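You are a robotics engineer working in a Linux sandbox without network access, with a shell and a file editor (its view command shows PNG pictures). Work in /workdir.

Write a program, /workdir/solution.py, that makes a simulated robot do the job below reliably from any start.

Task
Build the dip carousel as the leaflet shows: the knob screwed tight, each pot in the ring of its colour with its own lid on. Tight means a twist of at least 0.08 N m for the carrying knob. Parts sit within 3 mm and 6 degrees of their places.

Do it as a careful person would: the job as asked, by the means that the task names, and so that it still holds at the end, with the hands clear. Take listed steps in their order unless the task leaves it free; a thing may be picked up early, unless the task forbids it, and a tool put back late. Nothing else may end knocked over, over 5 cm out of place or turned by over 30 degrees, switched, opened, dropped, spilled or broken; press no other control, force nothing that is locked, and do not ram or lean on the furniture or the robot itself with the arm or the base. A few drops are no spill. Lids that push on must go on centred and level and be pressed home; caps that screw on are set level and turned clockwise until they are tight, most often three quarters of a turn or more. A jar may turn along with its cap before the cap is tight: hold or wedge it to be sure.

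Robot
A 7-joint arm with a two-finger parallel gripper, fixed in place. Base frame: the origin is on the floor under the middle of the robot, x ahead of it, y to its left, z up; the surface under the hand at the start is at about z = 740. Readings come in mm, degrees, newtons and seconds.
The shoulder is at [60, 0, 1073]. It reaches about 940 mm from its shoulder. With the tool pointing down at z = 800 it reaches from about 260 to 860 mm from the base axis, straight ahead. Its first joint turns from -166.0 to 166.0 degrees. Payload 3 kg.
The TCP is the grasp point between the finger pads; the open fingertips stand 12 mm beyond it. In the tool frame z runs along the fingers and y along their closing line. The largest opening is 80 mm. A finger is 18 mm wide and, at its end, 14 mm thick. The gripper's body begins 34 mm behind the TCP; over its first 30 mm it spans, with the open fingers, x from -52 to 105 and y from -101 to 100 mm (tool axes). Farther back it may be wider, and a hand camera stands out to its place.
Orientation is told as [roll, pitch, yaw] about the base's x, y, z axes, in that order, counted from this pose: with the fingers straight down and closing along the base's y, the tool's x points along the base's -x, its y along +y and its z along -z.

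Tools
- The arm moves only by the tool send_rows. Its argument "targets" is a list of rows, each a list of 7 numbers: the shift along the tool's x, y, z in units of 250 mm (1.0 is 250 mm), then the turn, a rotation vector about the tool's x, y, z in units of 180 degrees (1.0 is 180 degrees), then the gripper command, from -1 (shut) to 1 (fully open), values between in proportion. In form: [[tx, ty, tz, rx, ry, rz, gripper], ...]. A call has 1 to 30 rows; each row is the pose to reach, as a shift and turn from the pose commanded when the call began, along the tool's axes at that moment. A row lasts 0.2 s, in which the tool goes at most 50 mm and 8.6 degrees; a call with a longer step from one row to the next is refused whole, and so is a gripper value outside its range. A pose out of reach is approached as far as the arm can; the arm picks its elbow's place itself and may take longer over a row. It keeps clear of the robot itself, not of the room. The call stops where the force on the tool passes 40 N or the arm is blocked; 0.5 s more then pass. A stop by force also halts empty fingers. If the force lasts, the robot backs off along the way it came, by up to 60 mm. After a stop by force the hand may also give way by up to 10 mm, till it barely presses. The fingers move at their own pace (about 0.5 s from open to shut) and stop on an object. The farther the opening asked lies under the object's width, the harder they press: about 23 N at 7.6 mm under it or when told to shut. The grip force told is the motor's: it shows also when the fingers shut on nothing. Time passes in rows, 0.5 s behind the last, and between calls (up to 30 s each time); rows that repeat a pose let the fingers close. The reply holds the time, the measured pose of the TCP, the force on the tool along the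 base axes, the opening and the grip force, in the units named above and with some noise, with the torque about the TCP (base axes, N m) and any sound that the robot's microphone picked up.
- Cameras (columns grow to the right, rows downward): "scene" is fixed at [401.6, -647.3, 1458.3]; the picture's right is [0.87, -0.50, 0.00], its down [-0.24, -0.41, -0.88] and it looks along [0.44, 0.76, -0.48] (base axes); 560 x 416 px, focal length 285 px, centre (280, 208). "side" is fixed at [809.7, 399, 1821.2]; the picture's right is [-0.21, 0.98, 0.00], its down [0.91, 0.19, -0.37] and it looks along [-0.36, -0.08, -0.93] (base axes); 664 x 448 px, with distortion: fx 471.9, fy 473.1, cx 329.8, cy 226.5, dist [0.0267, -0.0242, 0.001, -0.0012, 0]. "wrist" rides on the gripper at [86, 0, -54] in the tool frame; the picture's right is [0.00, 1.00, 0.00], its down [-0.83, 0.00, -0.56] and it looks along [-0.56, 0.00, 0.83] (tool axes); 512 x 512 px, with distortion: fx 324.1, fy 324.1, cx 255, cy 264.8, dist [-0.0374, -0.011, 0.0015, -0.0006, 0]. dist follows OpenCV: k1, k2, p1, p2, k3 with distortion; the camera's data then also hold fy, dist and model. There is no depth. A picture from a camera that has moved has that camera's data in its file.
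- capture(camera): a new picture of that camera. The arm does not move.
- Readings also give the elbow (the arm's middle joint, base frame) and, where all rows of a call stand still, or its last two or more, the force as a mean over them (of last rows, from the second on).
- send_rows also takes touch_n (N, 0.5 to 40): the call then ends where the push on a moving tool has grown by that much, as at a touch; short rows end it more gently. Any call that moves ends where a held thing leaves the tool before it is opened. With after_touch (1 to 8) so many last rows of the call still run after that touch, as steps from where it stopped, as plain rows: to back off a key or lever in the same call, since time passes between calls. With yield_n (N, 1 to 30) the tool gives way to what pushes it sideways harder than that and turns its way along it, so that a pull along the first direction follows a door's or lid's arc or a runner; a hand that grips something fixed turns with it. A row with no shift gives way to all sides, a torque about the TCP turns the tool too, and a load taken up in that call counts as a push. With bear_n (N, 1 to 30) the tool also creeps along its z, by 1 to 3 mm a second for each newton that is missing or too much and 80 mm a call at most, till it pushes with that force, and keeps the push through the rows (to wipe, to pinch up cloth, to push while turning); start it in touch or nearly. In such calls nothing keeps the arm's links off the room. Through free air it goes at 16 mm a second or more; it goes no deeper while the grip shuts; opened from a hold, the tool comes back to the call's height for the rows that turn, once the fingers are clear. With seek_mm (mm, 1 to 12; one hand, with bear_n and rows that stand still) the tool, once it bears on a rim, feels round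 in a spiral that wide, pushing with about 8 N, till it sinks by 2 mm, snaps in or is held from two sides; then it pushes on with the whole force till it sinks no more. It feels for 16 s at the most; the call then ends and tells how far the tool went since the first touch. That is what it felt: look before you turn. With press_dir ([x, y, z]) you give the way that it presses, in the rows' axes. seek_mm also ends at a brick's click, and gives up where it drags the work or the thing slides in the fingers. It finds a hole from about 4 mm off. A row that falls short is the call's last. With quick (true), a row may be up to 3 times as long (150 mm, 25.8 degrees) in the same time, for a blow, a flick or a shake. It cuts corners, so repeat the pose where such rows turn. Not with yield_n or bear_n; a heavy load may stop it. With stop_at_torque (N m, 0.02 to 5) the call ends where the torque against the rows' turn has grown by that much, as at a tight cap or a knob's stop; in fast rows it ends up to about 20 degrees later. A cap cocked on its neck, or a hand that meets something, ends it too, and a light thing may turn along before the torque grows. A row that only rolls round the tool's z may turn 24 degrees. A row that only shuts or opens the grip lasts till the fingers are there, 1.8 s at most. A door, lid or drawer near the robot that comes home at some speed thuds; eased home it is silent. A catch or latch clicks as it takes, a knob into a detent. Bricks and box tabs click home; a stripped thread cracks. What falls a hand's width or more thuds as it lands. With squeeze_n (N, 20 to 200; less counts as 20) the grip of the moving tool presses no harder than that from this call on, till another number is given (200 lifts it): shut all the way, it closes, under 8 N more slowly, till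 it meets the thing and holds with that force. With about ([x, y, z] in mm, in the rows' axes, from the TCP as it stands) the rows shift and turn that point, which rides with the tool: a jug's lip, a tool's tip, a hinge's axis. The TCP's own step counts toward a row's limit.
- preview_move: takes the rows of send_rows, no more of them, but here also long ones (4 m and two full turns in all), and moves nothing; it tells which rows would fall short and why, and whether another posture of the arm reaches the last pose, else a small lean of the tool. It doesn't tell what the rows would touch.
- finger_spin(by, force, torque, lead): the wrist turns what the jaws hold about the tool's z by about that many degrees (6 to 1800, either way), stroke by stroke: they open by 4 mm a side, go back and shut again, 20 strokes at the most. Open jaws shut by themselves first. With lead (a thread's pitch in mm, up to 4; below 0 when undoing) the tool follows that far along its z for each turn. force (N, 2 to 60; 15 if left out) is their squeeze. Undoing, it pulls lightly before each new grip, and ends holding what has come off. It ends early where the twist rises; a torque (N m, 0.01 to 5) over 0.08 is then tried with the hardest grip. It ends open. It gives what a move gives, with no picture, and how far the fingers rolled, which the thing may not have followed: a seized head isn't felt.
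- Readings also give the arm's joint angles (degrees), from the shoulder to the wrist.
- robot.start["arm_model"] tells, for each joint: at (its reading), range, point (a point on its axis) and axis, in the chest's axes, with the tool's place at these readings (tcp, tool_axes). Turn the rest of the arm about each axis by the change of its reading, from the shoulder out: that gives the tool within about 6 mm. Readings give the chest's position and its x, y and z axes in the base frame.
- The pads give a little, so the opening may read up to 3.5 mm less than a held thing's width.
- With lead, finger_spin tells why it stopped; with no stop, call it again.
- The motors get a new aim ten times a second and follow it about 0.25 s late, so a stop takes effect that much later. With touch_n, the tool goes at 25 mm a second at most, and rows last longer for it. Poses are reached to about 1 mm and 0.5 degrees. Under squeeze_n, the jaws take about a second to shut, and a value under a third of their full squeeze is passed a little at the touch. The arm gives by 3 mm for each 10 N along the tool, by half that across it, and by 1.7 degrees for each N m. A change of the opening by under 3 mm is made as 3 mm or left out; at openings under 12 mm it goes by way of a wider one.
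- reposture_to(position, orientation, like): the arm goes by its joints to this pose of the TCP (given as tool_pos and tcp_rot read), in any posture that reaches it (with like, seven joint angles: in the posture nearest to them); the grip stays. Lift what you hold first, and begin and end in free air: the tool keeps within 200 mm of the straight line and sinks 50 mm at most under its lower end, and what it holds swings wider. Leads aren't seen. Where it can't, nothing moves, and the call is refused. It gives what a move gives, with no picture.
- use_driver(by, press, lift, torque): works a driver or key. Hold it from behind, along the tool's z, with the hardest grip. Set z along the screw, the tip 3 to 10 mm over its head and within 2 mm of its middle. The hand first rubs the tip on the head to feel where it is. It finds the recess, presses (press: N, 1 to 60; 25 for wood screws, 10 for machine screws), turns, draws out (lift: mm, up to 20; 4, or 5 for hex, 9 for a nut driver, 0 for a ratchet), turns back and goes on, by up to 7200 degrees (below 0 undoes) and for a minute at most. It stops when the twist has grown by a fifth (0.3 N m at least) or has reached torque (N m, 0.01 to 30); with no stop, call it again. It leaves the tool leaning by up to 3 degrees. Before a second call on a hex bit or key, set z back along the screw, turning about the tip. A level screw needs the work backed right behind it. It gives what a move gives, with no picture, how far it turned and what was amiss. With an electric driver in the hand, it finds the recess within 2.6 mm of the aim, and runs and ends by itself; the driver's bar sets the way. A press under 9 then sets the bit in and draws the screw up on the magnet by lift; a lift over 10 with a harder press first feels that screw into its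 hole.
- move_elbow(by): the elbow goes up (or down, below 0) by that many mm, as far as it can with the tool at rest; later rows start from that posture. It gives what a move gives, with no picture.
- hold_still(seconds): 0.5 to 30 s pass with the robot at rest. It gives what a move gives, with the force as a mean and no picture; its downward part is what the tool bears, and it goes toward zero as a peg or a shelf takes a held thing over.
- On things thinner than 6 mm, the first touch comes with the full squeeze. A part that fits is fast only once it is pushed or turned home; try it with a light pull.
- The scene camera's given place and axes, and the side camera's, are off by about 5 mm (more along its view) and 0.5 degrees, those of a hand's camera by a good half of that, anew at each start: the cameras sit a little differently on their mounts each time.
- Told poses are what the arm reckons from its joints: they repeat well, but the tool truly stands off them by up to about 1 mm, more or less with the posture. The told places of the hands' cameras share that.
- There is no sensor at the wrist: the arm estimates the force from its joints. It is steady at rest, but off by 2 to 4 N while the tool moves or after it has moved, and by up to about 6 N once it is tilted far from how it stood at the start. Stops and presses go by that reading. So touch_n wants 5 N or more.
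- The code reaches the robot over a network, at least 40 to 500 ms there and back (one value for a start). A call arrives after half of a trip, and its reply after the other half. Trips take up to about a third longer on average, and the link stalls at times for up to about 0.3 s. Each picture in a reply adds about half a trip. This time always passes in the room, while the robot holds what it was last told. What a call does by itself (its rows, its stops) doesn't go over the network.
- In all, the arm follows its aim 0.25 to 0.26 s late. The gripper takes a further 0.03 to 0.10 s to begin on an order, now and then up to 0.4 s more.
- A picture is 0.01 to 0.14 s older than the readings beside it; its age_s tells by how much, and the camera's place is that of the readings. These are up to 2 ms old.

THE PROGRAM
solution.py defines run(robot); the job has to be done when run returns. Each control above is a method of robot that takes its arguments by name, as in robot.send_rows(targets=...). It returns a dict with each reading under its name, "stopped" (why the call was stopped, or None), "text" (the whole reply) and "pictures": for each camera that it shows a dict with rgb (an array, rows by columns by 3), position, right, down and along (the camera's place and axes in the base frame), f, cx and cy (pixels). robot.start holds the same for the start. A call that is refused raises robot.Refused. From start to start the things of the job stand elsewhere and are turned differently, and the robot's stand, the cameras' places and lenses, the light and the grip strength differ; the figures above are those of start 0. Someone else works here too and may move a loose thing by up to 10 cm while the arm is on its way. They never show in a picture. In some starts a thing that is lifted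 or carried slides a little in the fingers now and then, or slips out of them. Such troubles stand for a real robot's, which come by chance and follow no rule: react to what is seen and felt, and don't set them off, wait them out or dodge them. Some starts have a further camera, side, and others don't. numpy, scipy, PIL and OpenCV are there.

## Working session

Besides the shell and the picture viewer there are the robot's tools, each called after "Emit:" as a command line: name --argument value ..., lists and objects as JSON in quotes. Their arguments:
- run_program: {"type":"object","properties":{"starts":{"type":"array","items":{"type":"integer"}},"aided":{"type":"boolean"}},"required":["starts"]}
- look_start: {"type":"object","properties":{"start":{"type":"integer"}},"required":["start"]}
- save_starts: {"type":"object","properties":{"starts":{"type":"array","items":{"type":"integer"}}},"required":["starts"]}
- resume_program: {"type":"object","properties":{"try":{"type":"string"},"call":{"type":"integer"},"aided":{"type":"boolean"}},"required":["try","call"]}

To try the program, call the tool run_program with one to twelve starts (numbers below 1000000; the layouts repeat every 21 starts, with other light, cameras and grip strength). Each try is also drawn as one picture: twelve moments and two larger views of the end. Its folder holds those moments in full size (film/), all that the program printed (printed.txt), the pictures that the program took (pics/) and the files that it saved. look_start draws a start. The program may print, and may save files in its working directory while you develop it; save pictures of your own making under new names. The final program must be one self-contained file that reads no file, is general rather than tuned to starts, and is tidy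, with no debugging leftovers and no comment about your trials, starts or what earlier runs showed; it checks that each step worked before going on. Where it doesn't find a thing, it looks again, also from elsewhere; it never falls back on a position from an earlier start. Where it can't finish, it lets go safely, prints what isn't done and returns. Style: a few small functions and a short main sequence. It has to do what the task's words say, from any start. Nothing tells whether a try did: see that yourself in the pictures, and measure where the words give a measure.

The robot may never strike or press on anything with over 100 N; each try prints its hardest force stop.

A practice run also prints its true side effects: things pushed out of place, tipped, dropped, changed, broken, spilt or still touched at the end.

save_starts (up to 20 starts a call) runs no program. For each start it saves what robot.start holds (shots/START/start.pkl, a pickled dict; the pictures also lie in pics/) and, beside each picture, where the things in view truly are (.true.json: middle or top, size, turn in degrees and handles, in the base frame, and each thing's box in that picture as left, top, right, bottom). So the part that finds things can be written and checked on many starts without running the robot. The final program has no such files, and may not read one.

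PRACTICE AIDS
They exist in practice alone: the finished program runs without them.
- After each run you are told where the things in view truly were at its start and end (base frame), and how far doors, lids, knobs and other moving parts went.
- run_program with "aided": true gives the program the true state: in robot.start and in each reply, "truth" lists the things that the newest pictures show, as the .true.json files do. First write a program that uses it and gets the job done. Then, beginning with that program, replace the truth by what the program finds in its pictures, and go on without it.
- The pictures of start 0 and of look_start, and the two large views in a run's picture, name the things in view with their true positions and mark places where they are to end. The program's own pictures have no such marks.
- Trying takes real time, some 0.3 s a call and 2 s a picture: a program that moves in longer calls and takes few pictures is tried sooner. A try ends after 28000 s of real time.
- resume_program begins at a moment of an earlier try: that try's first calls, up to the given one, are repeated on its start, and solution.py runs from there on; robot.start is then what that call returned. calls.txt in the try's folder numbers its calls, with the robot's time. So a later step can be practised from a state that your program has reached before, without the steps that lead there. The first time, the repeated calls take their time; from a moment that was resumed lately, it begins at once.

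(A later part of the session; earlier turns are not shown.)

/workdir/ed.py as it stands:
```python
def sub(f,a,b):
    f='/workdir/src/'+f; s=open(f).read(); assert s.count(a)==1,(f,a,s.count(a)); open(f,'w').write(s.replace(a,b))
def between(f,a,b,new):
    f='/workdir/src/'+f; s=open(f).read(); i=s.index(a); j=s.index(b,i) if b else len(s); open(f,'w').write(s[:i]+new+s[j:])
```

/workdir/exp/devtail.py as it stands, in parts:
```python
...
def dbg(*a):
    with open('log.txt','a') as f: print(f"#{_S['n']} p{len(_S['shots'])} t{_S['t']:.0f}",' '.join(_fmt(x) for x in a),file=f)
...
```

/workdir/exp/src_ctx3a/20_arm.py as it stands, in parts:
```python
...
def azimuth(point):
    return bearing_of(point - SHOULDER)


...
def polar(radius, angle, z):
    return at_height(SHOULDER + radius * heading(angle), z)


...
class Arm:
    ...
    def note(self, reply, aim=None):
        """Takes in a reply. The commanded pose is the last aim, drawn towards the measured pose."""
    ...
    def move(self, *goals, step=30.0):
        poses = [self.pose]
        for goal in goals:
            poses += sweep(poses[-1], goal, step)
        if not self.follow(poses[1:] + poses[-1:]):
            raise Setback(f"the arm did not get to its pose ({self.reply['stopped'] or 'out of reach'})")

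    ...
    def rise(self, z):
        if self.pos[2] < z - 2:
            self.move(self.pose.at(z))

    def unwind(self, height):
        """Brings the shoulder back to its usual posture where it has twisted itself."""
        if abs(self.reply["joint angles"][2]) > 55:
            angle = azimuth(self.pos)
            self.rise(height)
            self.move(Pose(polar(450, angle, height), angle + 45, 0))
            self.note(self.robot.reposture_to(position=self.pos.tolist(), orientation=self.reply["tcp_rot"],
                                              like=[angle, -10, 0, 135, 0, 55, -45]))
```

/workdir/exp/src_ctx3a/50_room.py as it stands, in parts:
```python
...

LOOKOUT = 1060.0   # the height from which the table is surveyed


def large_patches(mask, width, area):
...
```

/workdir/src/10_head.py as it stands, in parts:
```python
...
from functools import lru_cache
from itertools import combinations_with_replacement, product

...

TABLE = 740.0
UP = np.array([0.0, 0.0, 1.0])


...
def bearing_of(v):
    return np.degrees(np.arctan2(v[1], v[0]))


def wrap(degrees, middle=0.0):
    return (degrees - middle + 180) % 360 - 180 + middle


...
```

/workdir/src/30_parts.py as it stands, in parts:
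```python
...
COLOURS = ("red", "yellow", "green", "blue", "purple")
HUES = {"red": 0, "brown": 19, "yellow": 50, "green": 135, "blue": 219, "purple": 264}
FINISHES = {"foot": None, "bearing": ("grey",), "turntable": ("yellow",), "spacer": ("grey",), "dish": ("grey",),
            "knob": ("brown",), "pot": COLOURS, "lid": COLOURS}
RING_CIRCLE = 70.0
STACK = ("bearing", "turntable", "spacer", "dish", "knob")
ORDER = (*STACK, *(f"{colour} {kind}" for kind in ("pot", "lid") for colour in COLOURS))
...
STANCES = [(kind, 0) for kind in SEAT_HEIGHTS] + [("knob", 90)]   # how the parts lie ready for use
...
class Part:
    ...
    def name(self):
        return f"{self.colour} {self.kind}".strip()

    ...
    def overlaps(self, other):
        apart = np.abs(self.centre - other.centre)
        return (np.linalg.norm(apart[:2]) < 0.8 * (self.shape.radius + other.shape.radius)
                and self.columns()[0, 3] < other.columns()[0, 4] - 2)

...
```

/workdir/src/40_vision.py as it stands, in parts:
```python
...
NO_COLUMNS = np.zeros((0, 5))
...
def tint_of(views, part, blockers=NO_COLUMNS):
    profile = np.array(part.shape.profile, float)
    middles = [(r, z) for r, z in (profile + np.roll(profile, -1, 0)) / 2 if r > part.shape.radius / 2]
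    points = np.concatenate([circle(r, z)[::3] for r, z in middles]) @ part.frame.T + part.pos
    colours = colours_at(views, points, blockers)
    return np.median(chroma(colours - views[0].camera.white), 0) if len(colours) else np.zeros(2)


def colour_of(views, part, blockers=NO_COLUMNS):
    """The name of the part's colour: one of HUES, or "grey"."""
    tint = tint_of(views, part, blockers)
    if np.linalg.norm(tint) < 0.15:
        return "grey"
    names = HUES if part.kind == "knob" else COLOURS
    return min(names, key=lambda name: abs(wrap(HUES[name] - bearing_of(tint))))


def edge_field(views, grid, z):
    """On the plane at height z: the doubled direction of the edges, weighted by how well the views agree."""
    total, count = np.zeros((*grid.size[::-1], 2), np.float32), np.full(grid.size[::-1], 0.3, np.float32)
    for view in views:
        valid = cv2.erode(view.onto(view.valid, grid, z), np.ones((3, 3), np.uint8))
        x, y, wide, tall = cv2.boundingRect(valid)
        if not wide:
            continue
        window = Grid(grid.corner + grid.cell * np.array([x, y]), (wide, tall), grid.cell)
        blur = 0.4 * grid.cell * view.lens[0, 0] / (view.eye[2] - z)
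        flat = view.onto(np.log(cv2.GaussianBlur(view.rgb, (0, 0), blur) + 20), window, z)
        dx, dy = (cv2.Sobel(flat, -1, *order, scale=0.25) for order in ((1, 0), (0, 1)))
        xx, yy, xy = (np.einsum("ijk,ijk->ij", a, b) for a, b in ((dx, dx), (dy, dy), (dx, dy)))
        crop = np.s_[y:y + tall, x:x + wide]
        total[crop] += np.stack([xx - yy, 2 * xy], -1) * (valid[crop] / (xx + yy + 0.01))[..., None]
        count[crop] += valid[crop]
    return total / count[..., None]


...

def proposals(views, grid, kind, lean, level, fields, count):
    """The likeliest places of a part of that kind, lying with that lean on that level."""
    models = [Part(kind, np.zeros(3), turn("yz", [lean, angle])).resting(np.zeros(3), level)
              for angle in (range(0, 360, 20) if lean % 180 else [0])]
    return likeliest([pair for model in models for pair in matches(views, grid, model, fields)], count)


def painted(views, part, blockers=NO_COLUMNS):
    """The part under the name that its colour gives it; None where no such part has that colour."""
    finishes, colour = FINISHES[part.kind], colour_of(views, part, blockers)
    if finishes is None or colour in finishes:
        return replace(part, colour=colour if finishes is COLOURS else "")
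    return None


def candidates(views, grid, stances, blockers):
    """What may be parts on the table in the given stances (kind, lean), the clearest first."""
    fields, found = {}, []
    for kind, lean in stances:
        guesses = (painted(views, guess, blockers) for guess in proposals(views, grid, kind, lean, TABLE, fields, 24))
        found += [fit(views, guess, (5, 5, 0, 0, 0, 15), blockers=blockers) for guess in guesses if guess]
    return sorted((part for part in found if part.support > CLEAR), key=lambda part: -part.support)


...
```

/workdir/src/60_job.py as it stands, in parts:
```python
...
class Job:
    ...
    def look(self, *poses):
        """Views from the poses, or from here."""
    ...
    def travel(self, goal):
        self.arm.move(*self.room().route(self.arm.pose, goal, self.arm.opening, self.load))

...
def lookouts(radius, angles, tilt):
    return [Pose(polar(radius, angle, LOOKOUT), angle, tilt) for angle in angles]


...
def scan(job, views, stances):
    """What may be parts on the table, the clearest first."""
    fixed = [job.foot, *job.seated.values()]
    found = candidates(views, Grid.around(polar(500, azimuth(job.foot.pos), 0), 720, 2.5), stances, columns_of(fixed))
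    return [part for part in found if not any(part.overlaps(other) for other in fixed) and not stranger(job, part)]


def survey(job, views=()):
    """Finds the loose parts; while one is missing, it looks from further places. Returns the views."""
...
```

```bash
cd /workdir && cat src/60_job.py
```

```text
# ---------------------------------------------------------------- finding things


class Job:
    """The robot and what it knows of the table."""

    def __init__(self, robot):
        self.robot, self.arm = robot, Arm(robot)
        self.camera = Camera(robot.start["pictures"]["wrist"], self.arm)
        self.foot = self.clutter = None
        self.loose, self.seated, self.rings = {}, {}, {}
        self.lost = {}                              # where parts were last known to be
        self.first_views, self.first_parts = [], []
        self.load = None                            # the held part, in the tool's frame
        self.tight = False

    def known(self, without=None):
        return [part for part in (self.foot, *self.loose.values(), *self.seated.values()) if part.name != without]

    def room(self, without=None):
        return Room(self.clutter, self.known(without))

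    def spots(self):
        """Places that are known to be on the table."""
        return [(a.centre + b.centre) / 2 for a, b in combinations_with_replacement(self.first_parts, 2)]

    def look(self, *poses):
        """Views from the poses, or from here."""
        views = []
            if pose is not None:
                self.arm.move(pose)
            views.append(View(self.robot.capture(camera="wrist")["pictures"]["wrist"], self.arm, self.camera))
        return views

    def travel(self, goal):
        self.arm.move(*self.room().route(self.arm.pose, goal, self.arm.opening, self.load))

    def holds(self):
        return self.load is not None and self.arm.opening == 0 and -5 < self.arm.width - girth(self.load) < 2.5

    def held(self):
        return self.load.carried(self.arm.pos, self.arm.axes)

    def seat(self, name):
        """The part as it is to stand."""
        part = part_named(name)
        under = self.foot
        if part.colour:
            under = self.rings[part.colour] if part.kind == "pot" else self.seated[f"{part.colour} pot"]
        return replace(part, pos=at_height(under.pos, TABLE + SEAT_HEIGHTS[part.kind]))

    def done(self, name):
        return name in self.seated and (self.tight or name != "knob")


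def viewpoint(target, yaw, tilt, distance):
    """The pose in which the camera looks at the target from that far."""
    camera = np.array([86.0, 0, -54]) + distance * np.array([-0.56, 0, 0.83])
    return Pose(target - tool_axes(yaw, tilt) @ camera, yaw, tilt).within_reach()


def lookouts(radius, angles, tilt):
    return [Pose(polar(radius, angle, LOOKOUT), angle, tilt) for angle in angles]


def look_around(job, target, sides):
    """Views of the target from these sides, each from as near as there is room."""
    views, room = [], job.room()
    yaws = azimuth(target) + np.array(sides)
    for yaw in yaws if job.arm.pose.yaw < azimuth(job.arm.pos) else yaws[::-1]:
        poses = [viewpoint(target, yaw, -10, distance) for distance in (270, 330, 390, 450)]
        job.travel(next((pose for pose in poses if room.free(pose, job.arm.opening)), poses[-1]))
        views += job.look()
    return views


def calibrate(job, foot):
    """Looks at the foot from all sides, to learn its place and the camera's error. Returns the views."""
    target, ahead = foot.pos + 60 * UP, azimuth(foot.pos)
    job.camera.mount[:] = 0
    views = job.look(*(viewpoint(target, ahead + yaw, tilt, 230) for yaw, tilt in ((-85, 10), (0, 25), (85, -15), (175, 0))))
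    foot = refind(views[1:2], foot, 30, (10, 10, 0, 0, 0, 0))
    foot = fit(views, foot, (10, 10, 0, 0, 0, 0), (12, 8, 6, 4, 3, 2, 2), calibrate=True)
    dbg("calib", foot.pos, job.camera.mount[:3], np.degrees(job.camera.mount[3:]), job.camera.place, Rotation.from_matrix(job.camera.axes).as_rotvec(degrees=True), [rated([view], foot).support for view in views])  #dbg
    if min(rated([view], foot).support for view in views) < CLEAR:
        raise Setback("the foot is not where it seemed to be")
    job.foot = foot
    job.camera.white = np.median(colours_at(views, foot.pos + circle(50, 26)), 0)
    return views


def find_foot(job):
    views = []
    for pose in lookouts(400, (30, 0, 60, -30, 90, -60), 5):
        job.arm.rise(LOOKOUT)
        views += job.look(pose)
        found = candidates(views, Grid.around(polar(300, 0, 0), 900, 4.0), [("foot", 0)], NO_COLUMNS)
        if found:
            with suppress(Setback):
                return calibrate(job, found[0])
            views.clear()
    raise Setback("the foot was not found")


def stranger(job, part):
    """Whether what looks like a part is some other thing, which has stood there from the beginning."""
    return not any(part.overlaps(old) for old in job.first_parts) and rated(job.first_views, part).support > 0.7 * CLEAR


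def echo(job, views, part, blockers):
    """Whether what looks like a part is a known one, which the pictures show better. An open pot resembles a lid."""
    twins = [other for other in job.known() if other is not job.foot
             and np.linalg.norm(other.centre - part.centre) < (35 if other.colour == part.colour != "" else 10)]
    dbg("   twin", part.support, [rated(views, other, blockers).support for other in twins]) if twins and part.support > 0.3 else 0  #dbg
    return any(rated(views, other, blockers).support > part.support + 0.06 for other in twins)


def scan(job, views, stances):
    """What may be parts on the table, the clearest first."""
    fixed = [job.foot, *job.seated.values()]
    found = candidates(views, Grid.around(polar(500, azimuth(job.foot.pos), 0), 720, 2.5), stances, columns_of(fixed))
    return [part for part in found if not any(part.overlaps(other) for other in fixed) and not stranger(job, part)]


def survey(job, views=()):
    """Finds the loose parts; while one is missing, it looks from further places. Returns the views."""
    views, ahead = list(views), azimuth(job.foot.pos)
    wanted = [name for name in ORDER if name not in job.seated]
    stances = [(kind, lean) for kind, lean in STANCES if any(name.endswith(kind) for name in wanted)]
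    rounds = [lookouts(420, ahead + np.array([40, 12, -16, -44]), 5) + lookouts(620, ahead + np.linspace(-45, 30, 5), 10),
              lookouts(700, ahead + np.array([20, -5, -30, -55]), 0) + lookouts(470, ahead + np.linspace(-70, 50, 5), 25)]
    job.arm.rise(LOOKOUT)
    job.arm.opening = 80.0
    job.lost.update({name: part.centre for name, part in job.loose.items()})
    for poses in rounds:
        views += job.look(*poses)
        job.loose = {}
        for part in scan(job, views, stances):
            if part.name in wanted and not any(part.overlaps(other) for other in job.loose.values()):
                job.loose.setdefault(part.name, part)
        dbg("survey", *(f"{name}:{part.support:.2f}" + f"/{part.lean:.0f}" * int(part.lean > 5) for name, part in job.loose.items()), "missing", set(wanted) - set(job.loose))  #dbg
        if len(job.loose) == len(wanted):
            break
    return views


def get_bearings(job):
    """Finds the foot, the parts and whatever else stands on the table."""
    job.first_views = survey(job, find_foot(job))
    job.first_parts = job.known()
    job.clutter = Clutter(job.first_views, job.first_parts, job.foot)


def find(job, name):
    """Finds a part that has been moved or has fallen: first over the whole table, then from close by."""
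    model, places = part_named(name), [job.lost.get(name, job.foot.centre)]
    views = survey(job)
    job.loose.pop(name, None)
    for part in scan(job, views, [(model.kind, lean) for lean in model.shape.stances]):
        if part.name == name and not any(part.overlaps(other) for other in job.known()):
            places = [part.centre] + places * int(np.linalg.norm((part.centre - places[0])[:2]) > 110)
            break
    found = []
    for place in places:
        views = look_around(job, at_height(place, TABLE + 40), (-85, 0, 85))
        seen = tumbled(views, Grid.around(place, 130 + model.shape.radius, 2.0), name, columns_of(job.known()))
        found += [part for part in seen if not stranger(job, part) and not echo(job, views, part, NO_COLUMNS)]
    dbg_found(job, name, found)  #dbg
    if not found:
        raise Setback(f"the {name} was not found")
    part = max(found, key=lambda part: part.evidence)
    if not accept(job, part):
        job.loose[name] = part.settled() if part.bottom < TABLE + 2.5 and abs(part.lean - part.stance) < 5 else part


def confirm(job, name):
    """Checks from here that the part is still where it was. Returns its exact place."""
    views, old = job.look(), job.loose.pop(name)
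    job.lost[name], blockers = old.centre, columns_of(job.known())
    part = refind(views, old, 25, (5, 5, 0, 0, 0, 15), blockers)
    dbg("confirm", name, part.support, part.centre - old.centre, truth_gap(part))  #dbg
    if part.support < CLEAR or getattr(painted(views, part, blockers), "name", None) != name:
        raise Setback(f"the {name} is not where it was")
    if name == "turntable":
        part.rings = tuple(ring.seen_from(part.pos, part.frame) for ring in find_rings(views, part, blockers).values())
    return part


def check_load(job, views):
    """Finds how the part lies in the jaws now: it may have slid or swivelled between them, or rolled."""
    held, closing = job.held(), job.arm.axes[:, 1]
    frame = np.stack([np.cross(closing, held.axis), closing, held.axis], 1)
    swivel, rolls = min(200 / held.shape.radius, 8), (-8, -4, 0, 4, 8) if held.rings else (0,)
    guesses = [held.turned(frame @ np.radians([0, angle, roll]), held.centre + job.arm.axes @ [x, 0, z])
               for x, z, angle, roll in product(range(-6, 7, 3), range(-2, 8, 3), (-swivel, 0, swivel), rolls)]
    moved = clearest(fit(views, guess, (3, 0.3, 3, 0.3, 5, 5), (6, 4, 3, 2), frame=frame) for guess in guesses)
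    still = fit(views, held, (0.4, 0.3, 0.4, 0.3, 0.5, 1), (3, 2), frame=frame)
    dbg_load(job, still, moved)  #dbg
    if max(moved.support, still.support) < CLEAR:
        raise Setback(f"the {held.name} lies askew in the jaws")
    if moved.support > 1.25 * still.support + 0.06:
        job.load = moved.seen_from(job.arm.pos, job.arm.axes)


def track_foot(job, views, blockers, least):
    """Follows the carousel if it has been moved by at least that far. Returns whether it has."""
    base = job.seated.get("turntable", job.foot)
    blockers = columns_of([part for part in (*blockers, *job.seated.values()) if part.pos[2] > base.pos[2]])
    seen = refind(views, base, 120, (5, 5, 0, 0, 0, 0), blockers)
    shift = seen.pos - base.pos
    dbg("   foot", shift, seen.support, rated(views, base, blockers).support) if np.linalg.norm(shift) > 1.5 else 0  #dbg
    if np.linalg.norm(shift) < least or seen.support < max(CLEAR, 1.3 * rated(views, base, blockers).support):
        return False
    for part in (job.foot, *job.seated.values(), *job.rings.values()):
        part.pos = part.pos + shift
    return True


def look_at_carousel(job, expected=()):
    """Looks at the carousel from two sides and updates the places of its parts. Returns the views."""
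    views = look_around(job, job.foot.pos + 60 * UP, (-85, 85))
    track_foot(job, views, expected, 2)
    if "turntable" in job.seated:
        turntable = job.seated["turntable"]
        rings = find_rings(views, turntable, columns_of([p for p in (*expected, *job.seated.values()) if p is not turntable]))
        dbg("rings", bearing_of(rings["red"].pos - job.foot.pos), [ring.support for ring in rings.values()])  #dbg
        if np.median([ring.support for ring in rings.values()]) < CLEAR:
            raise Setback("the turntable's rings can't be made out")
        for part in job.seated.values():
            if part.colour:
                part.pos = part.pos + rings[part.colour].pos - job.rings[part.colour].pos
        job.rings = rings
    return views


def accept(job, part):
    """Counts a seen part as seated if it stands in its place. Returns whether it does."""
    seat = job.seat(part.name)
    lowest = TIGHT_KNOB if part.kind == "knob" else seat.pos[2]
    if (part.support < CLEAR or part.lean > 5 or np.linalg.norm((part.pos - seat.pos)[:2]) > 3.5
            or not lowest - 2.8 < part.pos[2] < seat.pos[2] + 2.8):
        return False
    seat.pos = at_height((part if part.colour else seat).pos, (part if part.kind == "knob" else seat).pos[2])
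    job.seated[part.name] = seat
    return True


def sits(job, name, views=None):
    """Whether the pictures show the part in its place."""
    job.seated.pop(name, None)
    views = views or look_at_carousel(job, [job.seat(name)])
    seat = job.seat(name)
    above = columns_of([part for part in job.seated.values() if part.kind != "turntable" and part.centre[2] > seat.pos[2]])
    heights = np.linspace(TIGHT_KNOB, seat.pos[2], 3) if name == "knob" else seat.pos[2:]
    part = clearest(fit(views, replace(seat, pos=at_height(seat.pos, z)), (2, 2, 3, 5, 5, 0), blockers=above) for z in heights)
    dbg("inspect", name, part.support, part.pos - seat.pos, part.lean, truth_of(name))  #dbg
    return not echo(job, views, part, above) and accept(job, part)


# ---------------------------------------------------------------- handling things

HOVER = 60.0   # above a grasp
PROBES = [(0, 0), (1.8, 0), (-1.8, 0), (3.6, 0), (-3.6, 0), (0, 1.8), (0, -1.8), (5.4, 0), (-5.4, 0)]


def centred(load):
    """The load as the closing jaws align it."""
    axis = unit(load.axis * ([0, 1, 0] if endwise(load) else [1, 0, 1]))
    return load.turned(np.cross(load.axis, axis), load.centre * [1, 0, 1])


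def pick(job, name, grasp):
    arm, old = job.arm, job.loose[name]
    dbg("pick", name, "yaw-az", wrap(grasp.yaw - azimuth(grasp.pos)), "tilt", grasp.tilt, "r", radius_of(grasp.pos))  #dbg
    arm.opening = opening_for(grasp.holding(old))
    job.travel(grasp.raised(HOVER))
    part = confirm(job, name)
    twist = wrap(bearing_of(part.axis) - bearing_of(old.axis)) if 8 < part.lean < 172 else 0
    grasp = job.room().grasp(part, grasp.yaw + twist, grasp.tilt)[1]
    arm.move(grasp.raised(HOVER - 15))
    if arm.feel(grasp, 10, step=5):
        raise Setback(f"the hand met something on its way to the {name}")
    arm.jaws(0)
    dbg("grip", arm.width, arm.pos - grasp.pos, "q", arm.reply["joint angles"], grasp.posture()[3:])  #dbg
    job.load = centred(part.seen_from(arm.pos, arm.axes))
    if not job.holds():
        raise Setback(f"the jaws did not close on the {name}")
    arm.move(grasp.raised(HOVER))


def let_go(job):
    """Opens the jaws and draws the hand up."""
    load, job.load = job.load, None
    job.lost[load.name] = load.carried(job.arm.pos, job.arm.axes).centre
    job.arm.jaws(max(opening_for(load), job.arm.width + SLACK))
    job.arm.rise(min(job.arm.pos[2] + HOVER, LOOKOUT))


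def park(job):
    """Puts the held part on a free spot of the table."""
    pose, part = best_parking(job.room(), job.load, job.spots())
    if pose is None:
        raise Setback(f"there is no free spot for the {job.load.name}")
    job.travel(pose.raised(HOVER))
    job.arm.move(pose.raised(15))
    job.arm.feel(pose.raised(-4), 7, step=3)
    dbg("parked", part.centre, part.lean, pose.tilt, job.arm.pos - pose.pos)  #dbg
    rest = part.settled()
    if job.holds() and rest is not None and abs(rest.lean - part.lean) < 10:
        job.loose[part.name] = rest
    let_go(job)


def lower_into(job, seat, yaw):
    """Lowers the load through its seat's mouth; where it stands on the rim, it tries a little to the side."""
    arm, mouth, end = job.arm, MOUTHS.get(seat.kind, ROD_TOP), release_height(seat, job.load)
    for ahead, aside in PROBES:
        place = seat.pos + ahead * heading(yaw) + aside * heading(yaw + 90)
        pose = seating_pose(job.load, at_height(place, mouth), yaw)
        arm.move(pose.raised(5))
        arm.feel(pose.raised(end - mouth - 4 * (end == seat.pos[2])), 8, step=3)
        depth = mouth - job.held().pos[2]
        dbg("down", seat.name, (ahead, aside), "yaw-az", wrap(pose.yaw - azimuth(pose.pos)), "tilt", pose.tilt, "above end", mouth - depth - end, arm.reply["contact_force"], "q", arm.reply["joint angles"], pose.posture()[3:], truth_of(seat.name))  #dbg
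        if not job.holds():
            raise Setback(f"the {seat.name} slipped out")
        if depth > min((mouth - end) / 2 - 0.5, 6):
            return
    raise Setback(f"the {seat.name} does not go in")


def start_thread(job):
    """Turns the knob about its own axis, so that its thread takes."""
    start = job.arm.pose
    place = job.load.carried(start.pos, start.axes).pos
    job.arm.follow([seating_pose(job.load, place, start.yaw - angle) for angle in range(3, FIRST_TURN + 1, 3)])
    dbg("turned", job.arm.reply["stopped"], job.arm.reply["contact_force"], truth_of("knob"))  #dbg


def place(job, name):
    seat = job.seat(name)
    cost, yaw = best_seating(job.room(), job.load, seat)
    if cost == np.inf:
        raise Setback(f"the {name} can't be seated as it is held")
    job.travel(seating_pose(job.load, at_height(seat.pos, MOUTHS.get(seat.kind, ROD_TOP) + 20), yaw))
    views = job.look()
    check_load(job, views)
    if track_foot(job, views, [job.held()], 5):
        raise Setback("the carousel has been moved")
    lower_into(job, seat, yaw)
    if name == "knob":
        start_thread(job)
    let_go(job)


def parking_grasp(job, part, seating_cost, limit):
    """The grasp with which to move the part on the table first, if that makes its way cheaper than the limit."""
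    room = job.room(part.name)
    cost, grasp = best_grasp(room, part, lambda load: parking_tilts(load)[0][0])
    if grasp is None or limit == np.inf:
        return grasp
    parked = best_parking(room, grasp.holding(part), job.spots())[1]
    rest = parked and parked.settled()
    return grasp if rest and cost + best_grasp(room, rest, seating_cost)[0] < limit else None


def bring(job, name):
    """Carries the part to its seat or, where it lies too awkwardly for that, to a better place on the table."""
    def seating_cost(load):
        return best_seating(room, load, job.seat(name))[0]

    job.arm.unwind(LOOKOUT)
    part, room = job.loose[name], job.room(name)
    cost, grasp = best_grasp(room, part, seating_cost)
    detour = parking_grasp(job, part, seating_cost, cost - 25) if cost > 45 else None
    dbg("costs", name, cost, detour is not None)  #dbg
    if detour is not None:
        pick(job, name, detour)
        park(job)
    elif grasp is not None:
        pick(job, name, grasp)
        place(job, name)
    else:
        job.lost[name] = job.loose.pop(name).centre
        raise Setback(f"there is no room to take the {name}")


def at_knob(job):
    """Brings the open jaws round the knob on the rod. Returns their pose."""
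    knob = job.seated["knob"]
    grasp = grasp_pose(knob, azimuth(knob.pos) + 45, 0)
    job.arm.opening = opening_for(grasp.holding(knob))
    job.travel(grasp.raised(HOVER))
    if job.arm.feel(grasp, 10):
        raise Setback("the hand met something on its way to the knob")
    return grasp


def spin_knob(job):
    """Runs the knob down its thread. Returns whether it came to a stop."""
    arm, grasp = job.arm, at_knob(job)
    lowest = TIGHT_KNOB + SHAPES["knob"].stances[0] - 1
    for _ in range(6):
        arm.note(job.robot.finger_spin(by=540, force=25, torque=0.2, lead=PITCH))
        dbg("spin", arm.reply["stopped"], arm.pos, arm.pose.yaw, arm.pose.tilt, arm.width, truth_of("knob"))  #dbg
        if arm.reply["stopped"]:
            return True
        arm.move(replace(grasp.at(max(arm.pos[2], lowest)), yaw=arm.pose.yaw))
    return False


def screw_knob(job):
    """Screws the knob down and twists it tight. One that sticks before it is down is backed off instead."""
    arm = job.arm
    stopped = spin_knob(job)
    if not sits(job, "knob"):
        raise Setback("the knob has come off the rod")
    grasp = at_knob(job)
    try:
        if job.seated["knob"].pos[2] < TIGHT_KNOB + 1.5:
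            arm.jaws(0)
            arm.follow([replace(grasp, yaw=grasp.yaw - angle) for angle in range(2, 61, 2)], stop_at_torque=0.3)
            dbg("tighten", arm.reply["stopped"], arm.pose.yaw - grasp.yaw, arm.reply["ft_torque"], truth_of("knob"))  #dbg
            job.tight = "torque" in (arm.reply["stopped"] or "")
        elif stopped:
            arm.note(job.robot.finger_spin(by=-360, force=25, lead=-PITCH))
    finally:
        arm.jaws(opening_for(grasp.holding(job.seated["knob"])))
    arm.rise(arm.pos[2] + HOVER)


def free_hand(job):
    """After a setback: parks a part that is still held, and looks whether the carousel is as it was."""
    if job.holds():
        park(job)
        look_at_carousel(job)
    elif job.load is not None:
        let_go(job)


def mount(job, name):
    """Brings one part to its place, step by step and anew after each setback. Returns whether that worked."""
    for _ in range(16):
        if job.done(name):
            return True
        try:
            free_hand(job)
            if name in job.loose:
                bring(job, name)
            elif name in job.seated:
                screw_knob(job)
            elif not sits(job, name):
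                find(job, name)
        except (Setback, job.robot.Refused) as why:
            print(why)
            dbg_scene(job, name)  #dbg
    return job.done(name)


def review(job):
    """Looks whether the lids, and so the pots, are still in their places. Returns whether all are."""
    views = look_at_carousel(job)
    for colour in COLOURS:
        if not sits(job, f"{colour} lid", views):
            sits(job, f"{colour} pot", views)
    return all(map(job.done, ORDER))


def retire(job):
    """Leaves the hand empty and clear of everything."""
    for _ in range(3):
        with suppress(Setback, job.robot.Refused):
            free_hand(job)
            return job.arm.rise(LOOKOUT)


def run(robot):
    job = Job(robot)
    try:
        get_bearings(job)
        for _ in range(3):
            if not all(mount(job, name) for name in ORDER) or review(job):
                break
    except (Setback, robot.Refused) as why:
        print(why)
    retire(job)
    left = [name for name in ORDER if not job.done(name)]
    print(f"Not done: {', '.join(left)}." if left else "The carousel is built.")
```

```bash
cd /workdir && cat exp/devtail.py && cat exp/drops.py && cat dev.py show.py && ls runs
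```

```text
# ---- dev only
import pickle, traceback, time as _time
NAMES={'marble carousel foot':'foot','bearing ring':'bearing','carousel turntable':'turntable','spacer tube':'spacer','garnish dish':'dish','carrying knob':'knob'}
for _c in COLOURS: NAMES[_c+' dip pot']=_c+' pot'; NAMES[_c+' pot lid']=_c+' lid'
_S={'T':{}, 'shots':[], 'n':0, 't':0}
def _fmt(a):
    if isinstance(a,(float,np.floating)): return f'{a:.2f}'
    if isinstance(a,np.ndarray) and a.ndim==0: return f'{float(a):.2f}'
    if isinstance(a,(list,tuple,np.ndarray)): return '['+' '.join(_fmt(x) for x in a)+']'
    return str(a)[:400]
def dbg(*a):
    with open('log.txt','a') as f: print(f"#{_S['n']} p{len(_S['shots'])} t{_S['t']:.0f}",' '.join(_fmt(x) for x in a),file=f)
_print=print
def print(*a,**k):
    _print(*a,**k)
    if 'file' not in k: dbg('PRINT',*a)
def truth_of(n):
    t=_S['T'].get(n); return '' if t is None else f"T{[int(x) for x in t['centre']]} y{t['yaw']:.0f} t{t['tilt']}"
def truth_gap(p):
    t=_S['T'].get(p.name); return '' if t is None else p.centre-t['centre']
def dbg_load(job,still,moved):
    o=job.load; a=job.arm; l=moved.seen_from(a.pos,a.axes); t=_S['T'].get(o.name)
    dbg('   load',o.name,'still',still.support,'moved',moved.support,l.centre-o.centre,np.degrees(np.arctan2(l.axis[0],-l.axis[2])-np.arctan2(o.axis[0],-o.axis[2])),*(['TRUE',(np.array(t['centre'])-a.pos)@a.axes-o.centre,t['tilt']] if t else []))
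    _S['shots'][-1].update(load=(o.kind,o.colour,o.pos.copy(),o.frame.copy()))
def dbg_scene(job,name):
    dbg('   state',job.arm.pos,job.arm.width,truth_of(name))
class _Rec:
    def __init__(s,r): s.r=r; s.start=r.start; s.Refused=r.Refused; s.last=r.start; s.keep(r.start)
    def keep(s,rep):
        for t in rep.get('truth') or []: _S['T'][NAMES.get(t['name'],t['name'])]=t
        if 'tool_pos' in rep: s.last=rep; _S['t']=rep['time']
    def __getattr__(s,n):
        f=getattr(s.r,n)
        def g(**k):
            rep=f(**k); _S['n']+=1; s.keep(rep)
            if n=='capture':
                d=dict(rep['pictures'][k['camera']]); d['rgb']=cv2.imencode('.png',d['rgb'])[1]
                d.update(p=np.array(s.last['tool_pos']),R=turn('xyz',s.last['tcp_rot'])@TOOL_DOWN,width=s.last['width'],truth=rep.get('truth'),n=_S['n']); _S['shots'].append(d)
            elif rep.get('stopped') and 'as much as was asked' not in rep['stopped']: dbg('STOP',n,rep['stopped'],rep.get('tool_pos'),rep.get('width'))
            for l in rep['text'].split('\n'):
                if 'sound' in l or 'heard' in l: dbg('SOUND',l)
            return rep
        return g
_run=run
def run(robot):
    try: _run(_Rec(robot))
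    except Exception: print(traceback.format_exc()[-700:])
    pickle.dump(_S['shots'],open('shots.pkl','wb'))
    dbg('cpu',_time.process_time())
def dbg_found(job,name,found):
    for p in sorted(found,key=lambda p:-p.evidence)[:4]: dbg('   found',name,p.centre,'lean',p.lean,'sup',p.support,'ev',p.evidence,stranger(job,p),truth_of(name))

# ---- dev only: drop tests. DROPS: name -> list of (share of the carry, extra height)
import random
_rng=random.Random(SEED)
_left={n:1 for n in DROPS}
_travel=Job.travel
def _dropping(self,goal):
    if self.load is not None and _left.get(self.load.name):
        _left[self.load.name]-=1
        way=self.room().route(self.arm.pose,goal,self.arm.opening,self.load)
        poses=[self.arm.pose]
        for g in way: poses+=sweep(poses[-1],g)
        lo,hi=DROPS[self.load.name]
        k=max(2,int(len(poses)*_rng.uniform(lo,hi))); poses=poses[1:k+2]; a=self.arm
        if len(poses)>12: a.follow(poses[:-10]); poses=poses[-10:]
        rows=[[*(a.aim_axes.T@(p.pos-a.pose.pos)/250),*(Rotation.from_matrix(a.aim_axes.T@p.axes).as_rotvec()/np.pi),-1 if i<len(poses)-2 else min(1,(a.width+7)/40-1)] for i,p in enumerate(poses)]
        a.note(self.robot.send_rows(targets=np.array(rows).tolist())); a.opening=min(80,a.width)
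        dbg('DROP',self.load.name,self.held().centre-self.foot.pos)
        raise Setback('test drop '+self.load.name)
    _travel(self,goal)
Job.travel=_dropping
import pickle,glob,numpy as np,cv2,time,types
src=''.join(open(f).read() for f in sorted(glob.glob('/workdir/src/*.py')))
exec(src,globals())
def dbg(*a): pass
NAMES={'marble carousel foot':'foot','bearing ring':'bearing','carousel turntable':'turntable','spacer tube':'spacer','garnish dish':'dish','carrying knob':'knob'}
for c in COLOURS: NAMES[c+' dip pot']=c+' pot'; NAMES[c+' pot lid']=c+' lid'
def load(path,mount=None):
    S=pickle.load(open(path,'rb')); ns=lambda s:types.SimpleNamespace(pos=s['p'],axes=s['R'],width=s['width']); mount=Camera(S[0],ns(S[0])) if mount is None else mount
    for s in S:
        if s['rgb'].ndim<3: s['rgb']=cv2.imdecode(s['rgb'],1)
    V=[View(s,types.SimpleNamespace(pos=s['p'],axes=s['R'],width=s['width']),mount) for s in S]
    T={}
    for v,s in zip(V,S):
        v.tag=s.get('tag'); v.raw=s
        for t in s.get('truth') or []: T[NAMES.get(t['name'],t['name'])]=t
    return V,T,mount
def tpart(n,t):
    return replace(part_named(n),frame=turn('yz',[t['tilt'],t['yaw']+180])).resting(np.array(t['centre']),TABLE)
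def overlay(v,parts,z=1,blockers=NO_COLUMNS):
    im=cv2.resize((v.rgb[:,:,::-1]*(.6+.4*v.valid[...,None])).astype(np.uint8),None,fx=z,fy=z,interpolation=cv2.INTER_CUBIC)
    for p in parts:
        P=outline(p,v.eye)[0]; P=P[~hidden(P,v.eye,blockers)]
        for q in (v.project(P)+.5)*z-.5:
            if abs(q).max()<5000: cv2.circle(im,tuple(np.round(q*8).astype(int)),6,(255,0,255),-1,cv2.LINE_AA,3)
    return im

def prep(f):
    V,T,cam=load(f)
    foot=tpart('foot',T['foot'])
    foot=fit(V[10:],foot,(10,10,5,0,0,0),(12,8,6,4,3,2,2),calibrate=True)
    cam.white=np.median(colours_at(V,circle(50,26)+foot.pos),0)
    return V,T,cam,foot
from dev import *
import sys
def session(run):
    V,T,cam=load(f'runs/{run}/shots.pkl')
    import re
    l=[l for l in open(f'runs/{run}/log.txt') if ' calib ' in l][-1]; a=[np.array(x.split(),float) for x in re.findall(r'\[([^\]]*)\]',l)]
    cam.mount[:]=np.r_[a[1],np.radians(a[2])]; cam.place=a[3]; cam.axes=Rotation.from_rotvec(a[4],degrees=True).as_matrix()
    V,T,cam=load(f'runs/{run}/shots.pkl',cam); foot=Part('foot',a[0]); cam.white=np.median(colours_at(V[:6],foot.pos+circle(50,26)),0)
    return V,T,cam,foot
def held(v):
    k,c,p,a=v.raw['load']; return Part(k,p.copy(),a.copy(),c).carried(v.raw['p'],v.raw['R'])
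def sheet(ims,n=4,name='v/m.png'):
    ims=list(ims)
    while len(ims)%n: ims.append(ims[0]*0)
    cv2.imwrite(name,np.vstack([np.hstack(ims[i:i+n]) for i in range(0,len(ims),n)]))
if __name__=='__main__':
    V,T,cam,foot=session(sys.argv[1]); ims=[]
    for i in sys.argv[2:]:
        v=V[int(i)-1]; im=overlay(v,[held(v)] if 'load' in v.raw else [],1); cv2.putText(im,i,(5,20),0,.7,(0,255,255),2); ims.append(im)
    sheet(ims,min(4,len(ims)))
003_start0
004_start0
005_start0
006_start11
007_start11
008_start11
009_start11
010_start11
011_start42
011_start44
011_start46
011_start48
011_start50
011_start53
011_start58
011_start61
012_start44
013_start44
014_start44
015_start44
016_start42
016_start48
017_start42
018_start45
019_start45
```

View /workdir/start0/pics/000_side.png

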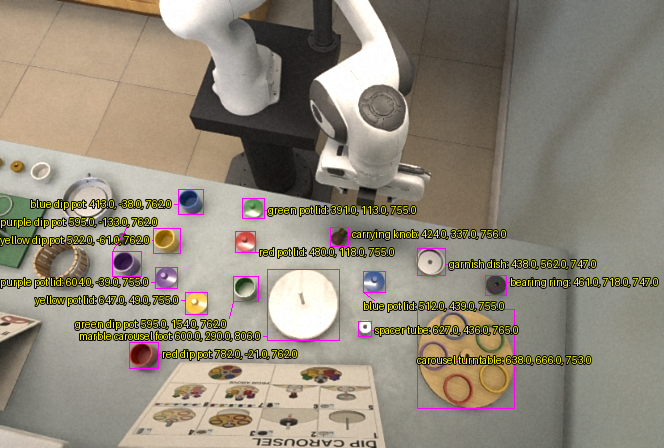

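```bash
cd /workdir && grep -n "colour_of" *.py src/*.py exp/*.py | head; python - <<'E'
from ed import *
between('20_arm.py','    def unwind(self, height):',None,'''    def unwind(self):
        """Brings the arm back to its usual posture, high above the table, where it has twisted itself."""
        joints = self.reply["joint angles"]
        if abs(joints[2]) > 45 or abs(joints[4]) > 100:
            with suppress(Setback):
                self.rise(LOOKOUT + 40)
            angle = azimuth(self.pos)
            dbg("unwind", joints, self.pos)  #dbg
            self.note(self.robot.reposture_to(position=polar(450, angle, LOOKOUT + 40).tolist(),
                                              orientation=[0, 0, wrap(angle + 45)],
                                              like=[angle, -10, 0, 135, 0, 55, -45]))
            dbg("unwound", self.reply["joint angles"], self.pos)  #dbg


''')
sub('50_room.py','''LOOKOUT = 1060.0   # the height from which the table is surveyed

''','')
sub('10_head.py','TABLE = 740.0\n','TABLE = 740.0\nLOOKOUT = 1060.0   # the height from which the table is surveyed\n')
sub('10_head.py','import combinations_with_replacement, product','import combinations_with_replacement, cycle, product')
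sub('60_job.py','''            if pose is not None:
                self.arm.move(pose)''','''            if pose is not None:
                self.arm.unwind()
                self.arm.move(pose)''')
sub('60_job.py','''    def travel(self, goal):
''','''    def travel(self, goal):
        if self.load is None:
            self.arm.unwind()
''')
sub('60_job.py','    job.arm.unwind(LOOKOUT)\n','')
sub('60_job.py','''        self.tight = False
''','''        self.tight = False
        self.shifts = cycle((0, 8, -8))             # so that each survey looks from other places
''')
between('60_job.py','def survey(job','def get_bearings','''def survey(job, views=()):
    """Looks over the whole table and notes the loose parts. Returns the views."""
    ahead = azimuth(job.foot.pos) + next(job.shifts)
    wanted = [name for name in ORDER if name not in job.seated]
    stances = [(kind, lean) for kind, lean in STANCES if any(name.endswith(kind) for name in wanted)]
    job.arm.rise(LOOKOUT)
    job.arm.opening = 80.0
    views = [*views, *job.look(*lookouts(420, ahead + np.linspace(40, -44, 4), 5),
                               *lookouts(620, ahead + np.linspace(-45, 30, 5), 10),
                               *lookouts(700, ahead + np.linspace(20, -55, 4), 0),
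                               *lookouts(470, ahead + np.linspace(-70, 50, 5), 25))]
    job.lost.update({name: part.centre for name, part in job.loose.items()})
    job.loose = {}
    for part in scan(job, views, stances):
        if part.name in wanted and not any(part.overlaps(other) for other in job.loose.values()):
            job.loose.setdefault(part.name, part)
    dbg("survey", *(f"{name}:{part.support:.2f}" + f"/{part.lean:.0f}" * int(part.lean > 5) for name, part in job.loose.items()), "missing", set(wanted) - set(job.loose))  #dbg
    return views


''')
between('40_vision.py','def colour_of(','def edge_field','''def painted(views, part, blockers=NO_COLUMNS):
    """The part under the name that its colour gives it; None where no such part has that colour."""
    if part.kind == "foot":
        return part
    finishes, tint = FINISHES.get(part.kind), tint_of(views, part, blockers)
    if finishes is None:
        return part if np.linalg.norm(tint) < 0.23 else None
    colour = min(HUES if part.kind == "knob" else COLOURS, key=lambda name: abs(wrap(HUES[name] - bearing_of(tint))))
    if np.linalg.norm(tint) < 0.15 or colour not in finishes:
        return None
    return replace(part, colour=colour if finishes is COLOURS else "")


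''')
s=open('/workdir/src/40_vision.py').read()
i=s.index('def painted(',s.index('def proposals')); j=s.index('def candidates')
open('/workdir/src/40_vision.py','w').write(s[:i]+s[j:])
between('30_parts.py','FINISHES =','RING_CIRCLE','FINISHES = {"turntable": ("yellow",), "knob": ("brown",), "pot": COLOURS, "lid": COLOURS}   # the others are grey\n')
E
sed -i "s/dbg('   state',job.arm.pos,job.arm.width,truth_of(name))/dbg('   state',job.arm.pos,job.arm.width,job.arm.reply['joint angles'],truth_of(name))/" exp/devtail.py
./build.sh dev; grep -n "painted\|colour_of" src/*.py; sed -n 1,60p runs/018_start45/log.txt | cut -c1-220
```

```text
t5.py:8:    if np.linalg.norm(p.centre-t.centre)<10: q=fit(V,p,(5,5,0,0,0,0)); print(i,s,q.support,colour_of(V,q))
t5.py:12:    if np.linalg.norm(p.centre-t.centre)<10: q=fit(V,p,(5,5,0,0,0,15)); print(i,s,q.support,colour_of(V,q),q.axis@t.axis)
src/40_vision.py:207:def colour_of(views, part, blockers=NO_COLUMNS):
src/40_vision.py:290:    finishes, colour = FINISHES[part.kind], colour_of(views, part, blockers)
1537 solution.py
src/40_vision.py:207:def painted(views, part, blockers=NO_COLUMNS):
src/40_vision.py:296:        guesses = (painted(views, guess, blockers) for guess in proposals(views, grid, kind, lean, TABLE, fields, 24))
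src/40_vision.py:304:    guesses = [painted(views, guess, blockers) for level in TABLE + np.arange(0, 130, 12)
src/60_job.py:185:    if part.support < CLEAR or getattr(painted(views, part, blockers), "name", None) != name:
#10 p5 t18 calib [649.89 290.06 740.00] [-2.37 2.07 1.34] [-0.30 -0.05 -0.15] [87.00 0.90 -54.10] [-26.68 -26.87 87.09] [0.65 0.59 0.68 0.71]
#29 p14 t44 survey turntable:0.77 bearing:0.76 red lid:0.73 yellow lid:0.69 blue pot:0.67 blue lid:0.66 yellow pot:0.66 red pot:0.65 green pot:0.65 dish:0.64 green lid:0.61 purple lid:0.60 purple pot:0.59 knob:0.52/90 sp
#29 p14 t44 costs bearing 7.53 False
#29 p14 t44 pick bearing yaw-az 40.64 tilt 0 r 578.80
#31 p15 t60 confirm bearing 0.63 [-0.03 0.49 0.00] [-0.04 0.68 0.00]
#31 p15 t60 PRINT the bearing is not where it was
#31 p15 t60    state [436.80 439.40 813.80] 58.00 T[437, 439, 747] y-70 t0
#36 p17 t73 inspect bearing 0.05 [-0.07 -0.02 0.16] 0.08 T[437, 439, 747] y-70 t0
#55 p26 t99 survey turntable:0.75 red lid:0.74 yellow lid:0.73 bearing:0.71 dish:0.66 yellow pot:0.66 purple lid:0.65 red pot:0.65 blue pot:0.62 blue lid:0.62 green lid:0.61 green pot:0.60 purple pot:0.59 knob:0.49/90 mi
#73 p35 t130 survey turntable:0.77 yellow lid:0.74 bearing:0.74 red lid:0.70 dish:0.68 yellow pot:0.67 red pot:0.66 purple lid:0.64 blue lid:0.62 blue pot:0.62 green pot:0.60 purple pot:0.60 green lid:0.59 knob:0.50/90 s
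#80 p38 t154    found bearing [437.05 439.10 746.73] lean 0.14 sup 0.81 ev 190.90 False T[437, 439, 747] y-70 t0
#80 p38 t154    found bearing [433.89 441.53 751.66] lean 1.89 sup 0.43 ev 68.10 False T[437, 439, 747] y-70 t0
#80 p38 t154    found bearing [441.58 435.34 752.27] lean 3.40 sup 0.34 ev 41.12 False T[437, 439, 747] y-70 t0
#80 p38 t154    found bearing [584.51 299.99 751.73] lean 19.54 sup 0.60 ev 30.81 False T[437, 439, 747] y-70 t0
#80 p38 t154 costs bearing 7.53 False
#80 p38 t154 pick bearing yaw-az 40.65 tilt 0 r 578.77
#82 p39 t164 confirm bearing 0.65 [-0.16 0.59 0.00] [-0.11 0.70 0.00]
#85 p39 t169 grip 42.60 [0.31 0.30 0.00] q [29.80 39.20 17.90 117.30 -25.20 27.10 -23.40] [24.65 -40.60]
#87 p39 t172 DROP bearing [-167.62 128.83 67.10]
#87 p39 t172 PRINT test drop bearing
#87 p39 t172    state [482.30 419.20 814.10] 49.60 T[441, 438, 747] y-70 t0
#94 p41 t187 inspect bearing 0.05 [-0.25 0.12 0.48] 0.43 T[441, 438, 747] y-70 t0
#113 p50 t213 survey turntable:0.79 red lid:0.74 bearing:0.74 yellow lid:0.72 dish:0.68 yellow pot:0.67 purple lid:0.65 blue lid:0.64 red pot:0.63 blue pot:0.62 green pot:0.60 green lid:0.60 purple pot:0.59 knob:0.48/90 
#131 p59 t242 survey turntable:0.79 bearing:0.75 yellow lid:0.74 dish:0.70 red lid:0.70 yellow pot:0.68 blue lid:0.66 purple lid:0.64 red pot:0.64 blue pot:0.62 green lid:0.61 purple pot:0.61 green pot:0.61 spacer:0.49 k
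#137 p62 t268    found bearing [440.47 438.09 746.85] lean 0.25 sup 0.82 ev 194.02 False T[441, 438, 747] y-70 t0
#137 p62 t268    found bearing [444.82 434.19 752.26] lean 3.75 sup 0.35 ev 43.85 False T[441, 438, 747] y-70 t0
#137 p62 t268    found bearing [586.46 301.12 751.60] lean 16.97 sup 0.55 ev 24.98 False T[441, 438, 747] y-70 t0
#137 p62 t268 costs bearing 7.53 False
#137 p62 t268 pick bearing yaw-az 40.97 tilt 0 r 580.24
#140 p63 t284 confirm bearing 0.64 [-0.26 0.59 0.00] [-0.80 0.68 0.00]
#143 p63 t289 grip 42.60 [0.10 0.52 0.00] q [39.40 37.70 8.80 117.70 -12.60 25.60 -32.10] [24.81 -40.92]
#146 p64 t295    load bearing still 0.64 moved 0.64 [-0.17 0.08 -0.17] 0.02 TRUE [0.03 -0.24 -0.20] 0
#148 p64 t301 down bearing [0 0] yaw-az 43.78 tilt 0.10 above end -0.30 [1.20 0.90 1.80] q [22.30 36.00 4.20 102.20 -3.70 41.90 -41.70] [46.33 -43.71] T[650, 290, 836] y-90 t0
#155 p66 t314 inspect bearing 0.69 [0.01 -0.26 -0.21] 0.24 T[650, 290, 773] y-90 t0
#155 p66 t314 costs turntable 14.18 False
#155 p66 t314 pick turntable yaw-az 7.35 tilt -5 r 804.21
#158 p67 t324 confirm turntable 0.43 [0.52 0.50 0.00] [-0.02 0.41 0.00]
#161 p67 t329 grip 29.70 [-0.18 -0.01 -0.18] q [39.10 73.30 7.10 47.30 -7.30 54.70 -5.00] [54.68 -7.89]
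#163 p67 t333 DROP turntable [12.67 122.87 162.20]
#163 p67 t333 PRINT test drop turntable
#163 p67 t333    state [662.50 412.80 912.80] 36.70 T[664, 425, 769] y-37 t9
#170 p69 t347    foot [0.72 -1.62 0.00] 0.56 0.57
#170 p69 t347 inspect turntable 0.09 [-0.21 0.66 1.50] 0.53 T[664, 425, 769] y-37 t9
#189 p78 t372 survey yellow lid:0.73 red lid:0.72 dish:0.68 yellow pot:0.65 red pot:0.65 purple lid:0.65 blue lid:0.62 blue pot:0.61 green pot:0.60 green lid:0.59 purple pot:0.58 knob:0.50/90 missing {'spacer', 'turntabl
#207 p87 t402 survey yellow lid:0.75 red lid:0.70 dish:0.70 yellow pot:0.68 red pot:0.66 purple lid:0.65 blue lid:0.64 blue pot:0.61 green pot:0.61 green lid:0.61 purple pot:0.60 knob:0.49/90 spacer:0.47 missing {'turnta
#214 p90 t428    found turntable [663.99 424.64 769.46] lean 9.13 sup 0.66 ev 281.94 False T[664, 425, 769] y-37 t9
#214 p90 t428    found turntable [663.98 424.63 769.54] lean 9.15 sup 0.66 ev 281.67 False T[664, 425, 769] y-37 t9
#214 p90 t428    found turntable [663.74 425.25 753.70] lean 1.39 sup 0.33 ev 59.04 False T[664, 425, 769] y-37 t9
#214 p90 t428 costs turntable 11.13 False
#214 p90 t428 pick turntable yaw-az 45.47 tilt 0 r 739.59
#217 p91 t437 confirm turntable 0.42 [0.35 0.15 0.00] [0.34 -0.22 0.46]
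#220 p91 t443 grip 29.70 [0.15 -0.17 0.23] q [46.50 57.80 -15.60 74.40 17.30 50.10 -56.60] [48.74 -47.94]
#222 p91 t447 STOP send_rows stopped in row 11: the held thing left the tool; the commanded pose is now the measured one [649.10 289.80 916.80] 0.00
#222 p91 t447 PRINT the arm did not get to its pose (stopped in row 11: the held thing left the tool; the commanded pose is now the measured one)
#222 p91 t447    state [649.10 289.80 916.80] 0.00 T[696, 482, 815] y-61 t36
#229 p93 t460    foot [-0.79 -5.66 0.00] 0.61 0.12
#229 p93 t460 inspect turntable 0.09 [0.24 -0.78 0.33] 0.94 T[655, 476, 753] y6 t0
#247 p101 t485 PRINT the arm did not get to its pose (out of reach)
#247 p101 t485    state [524.10 408.80 1060.20] 79.50 T[655, 476, 753] y6 t0
#251 p102 t497 PRINT the arm did not get to its pose (out of reach)
```

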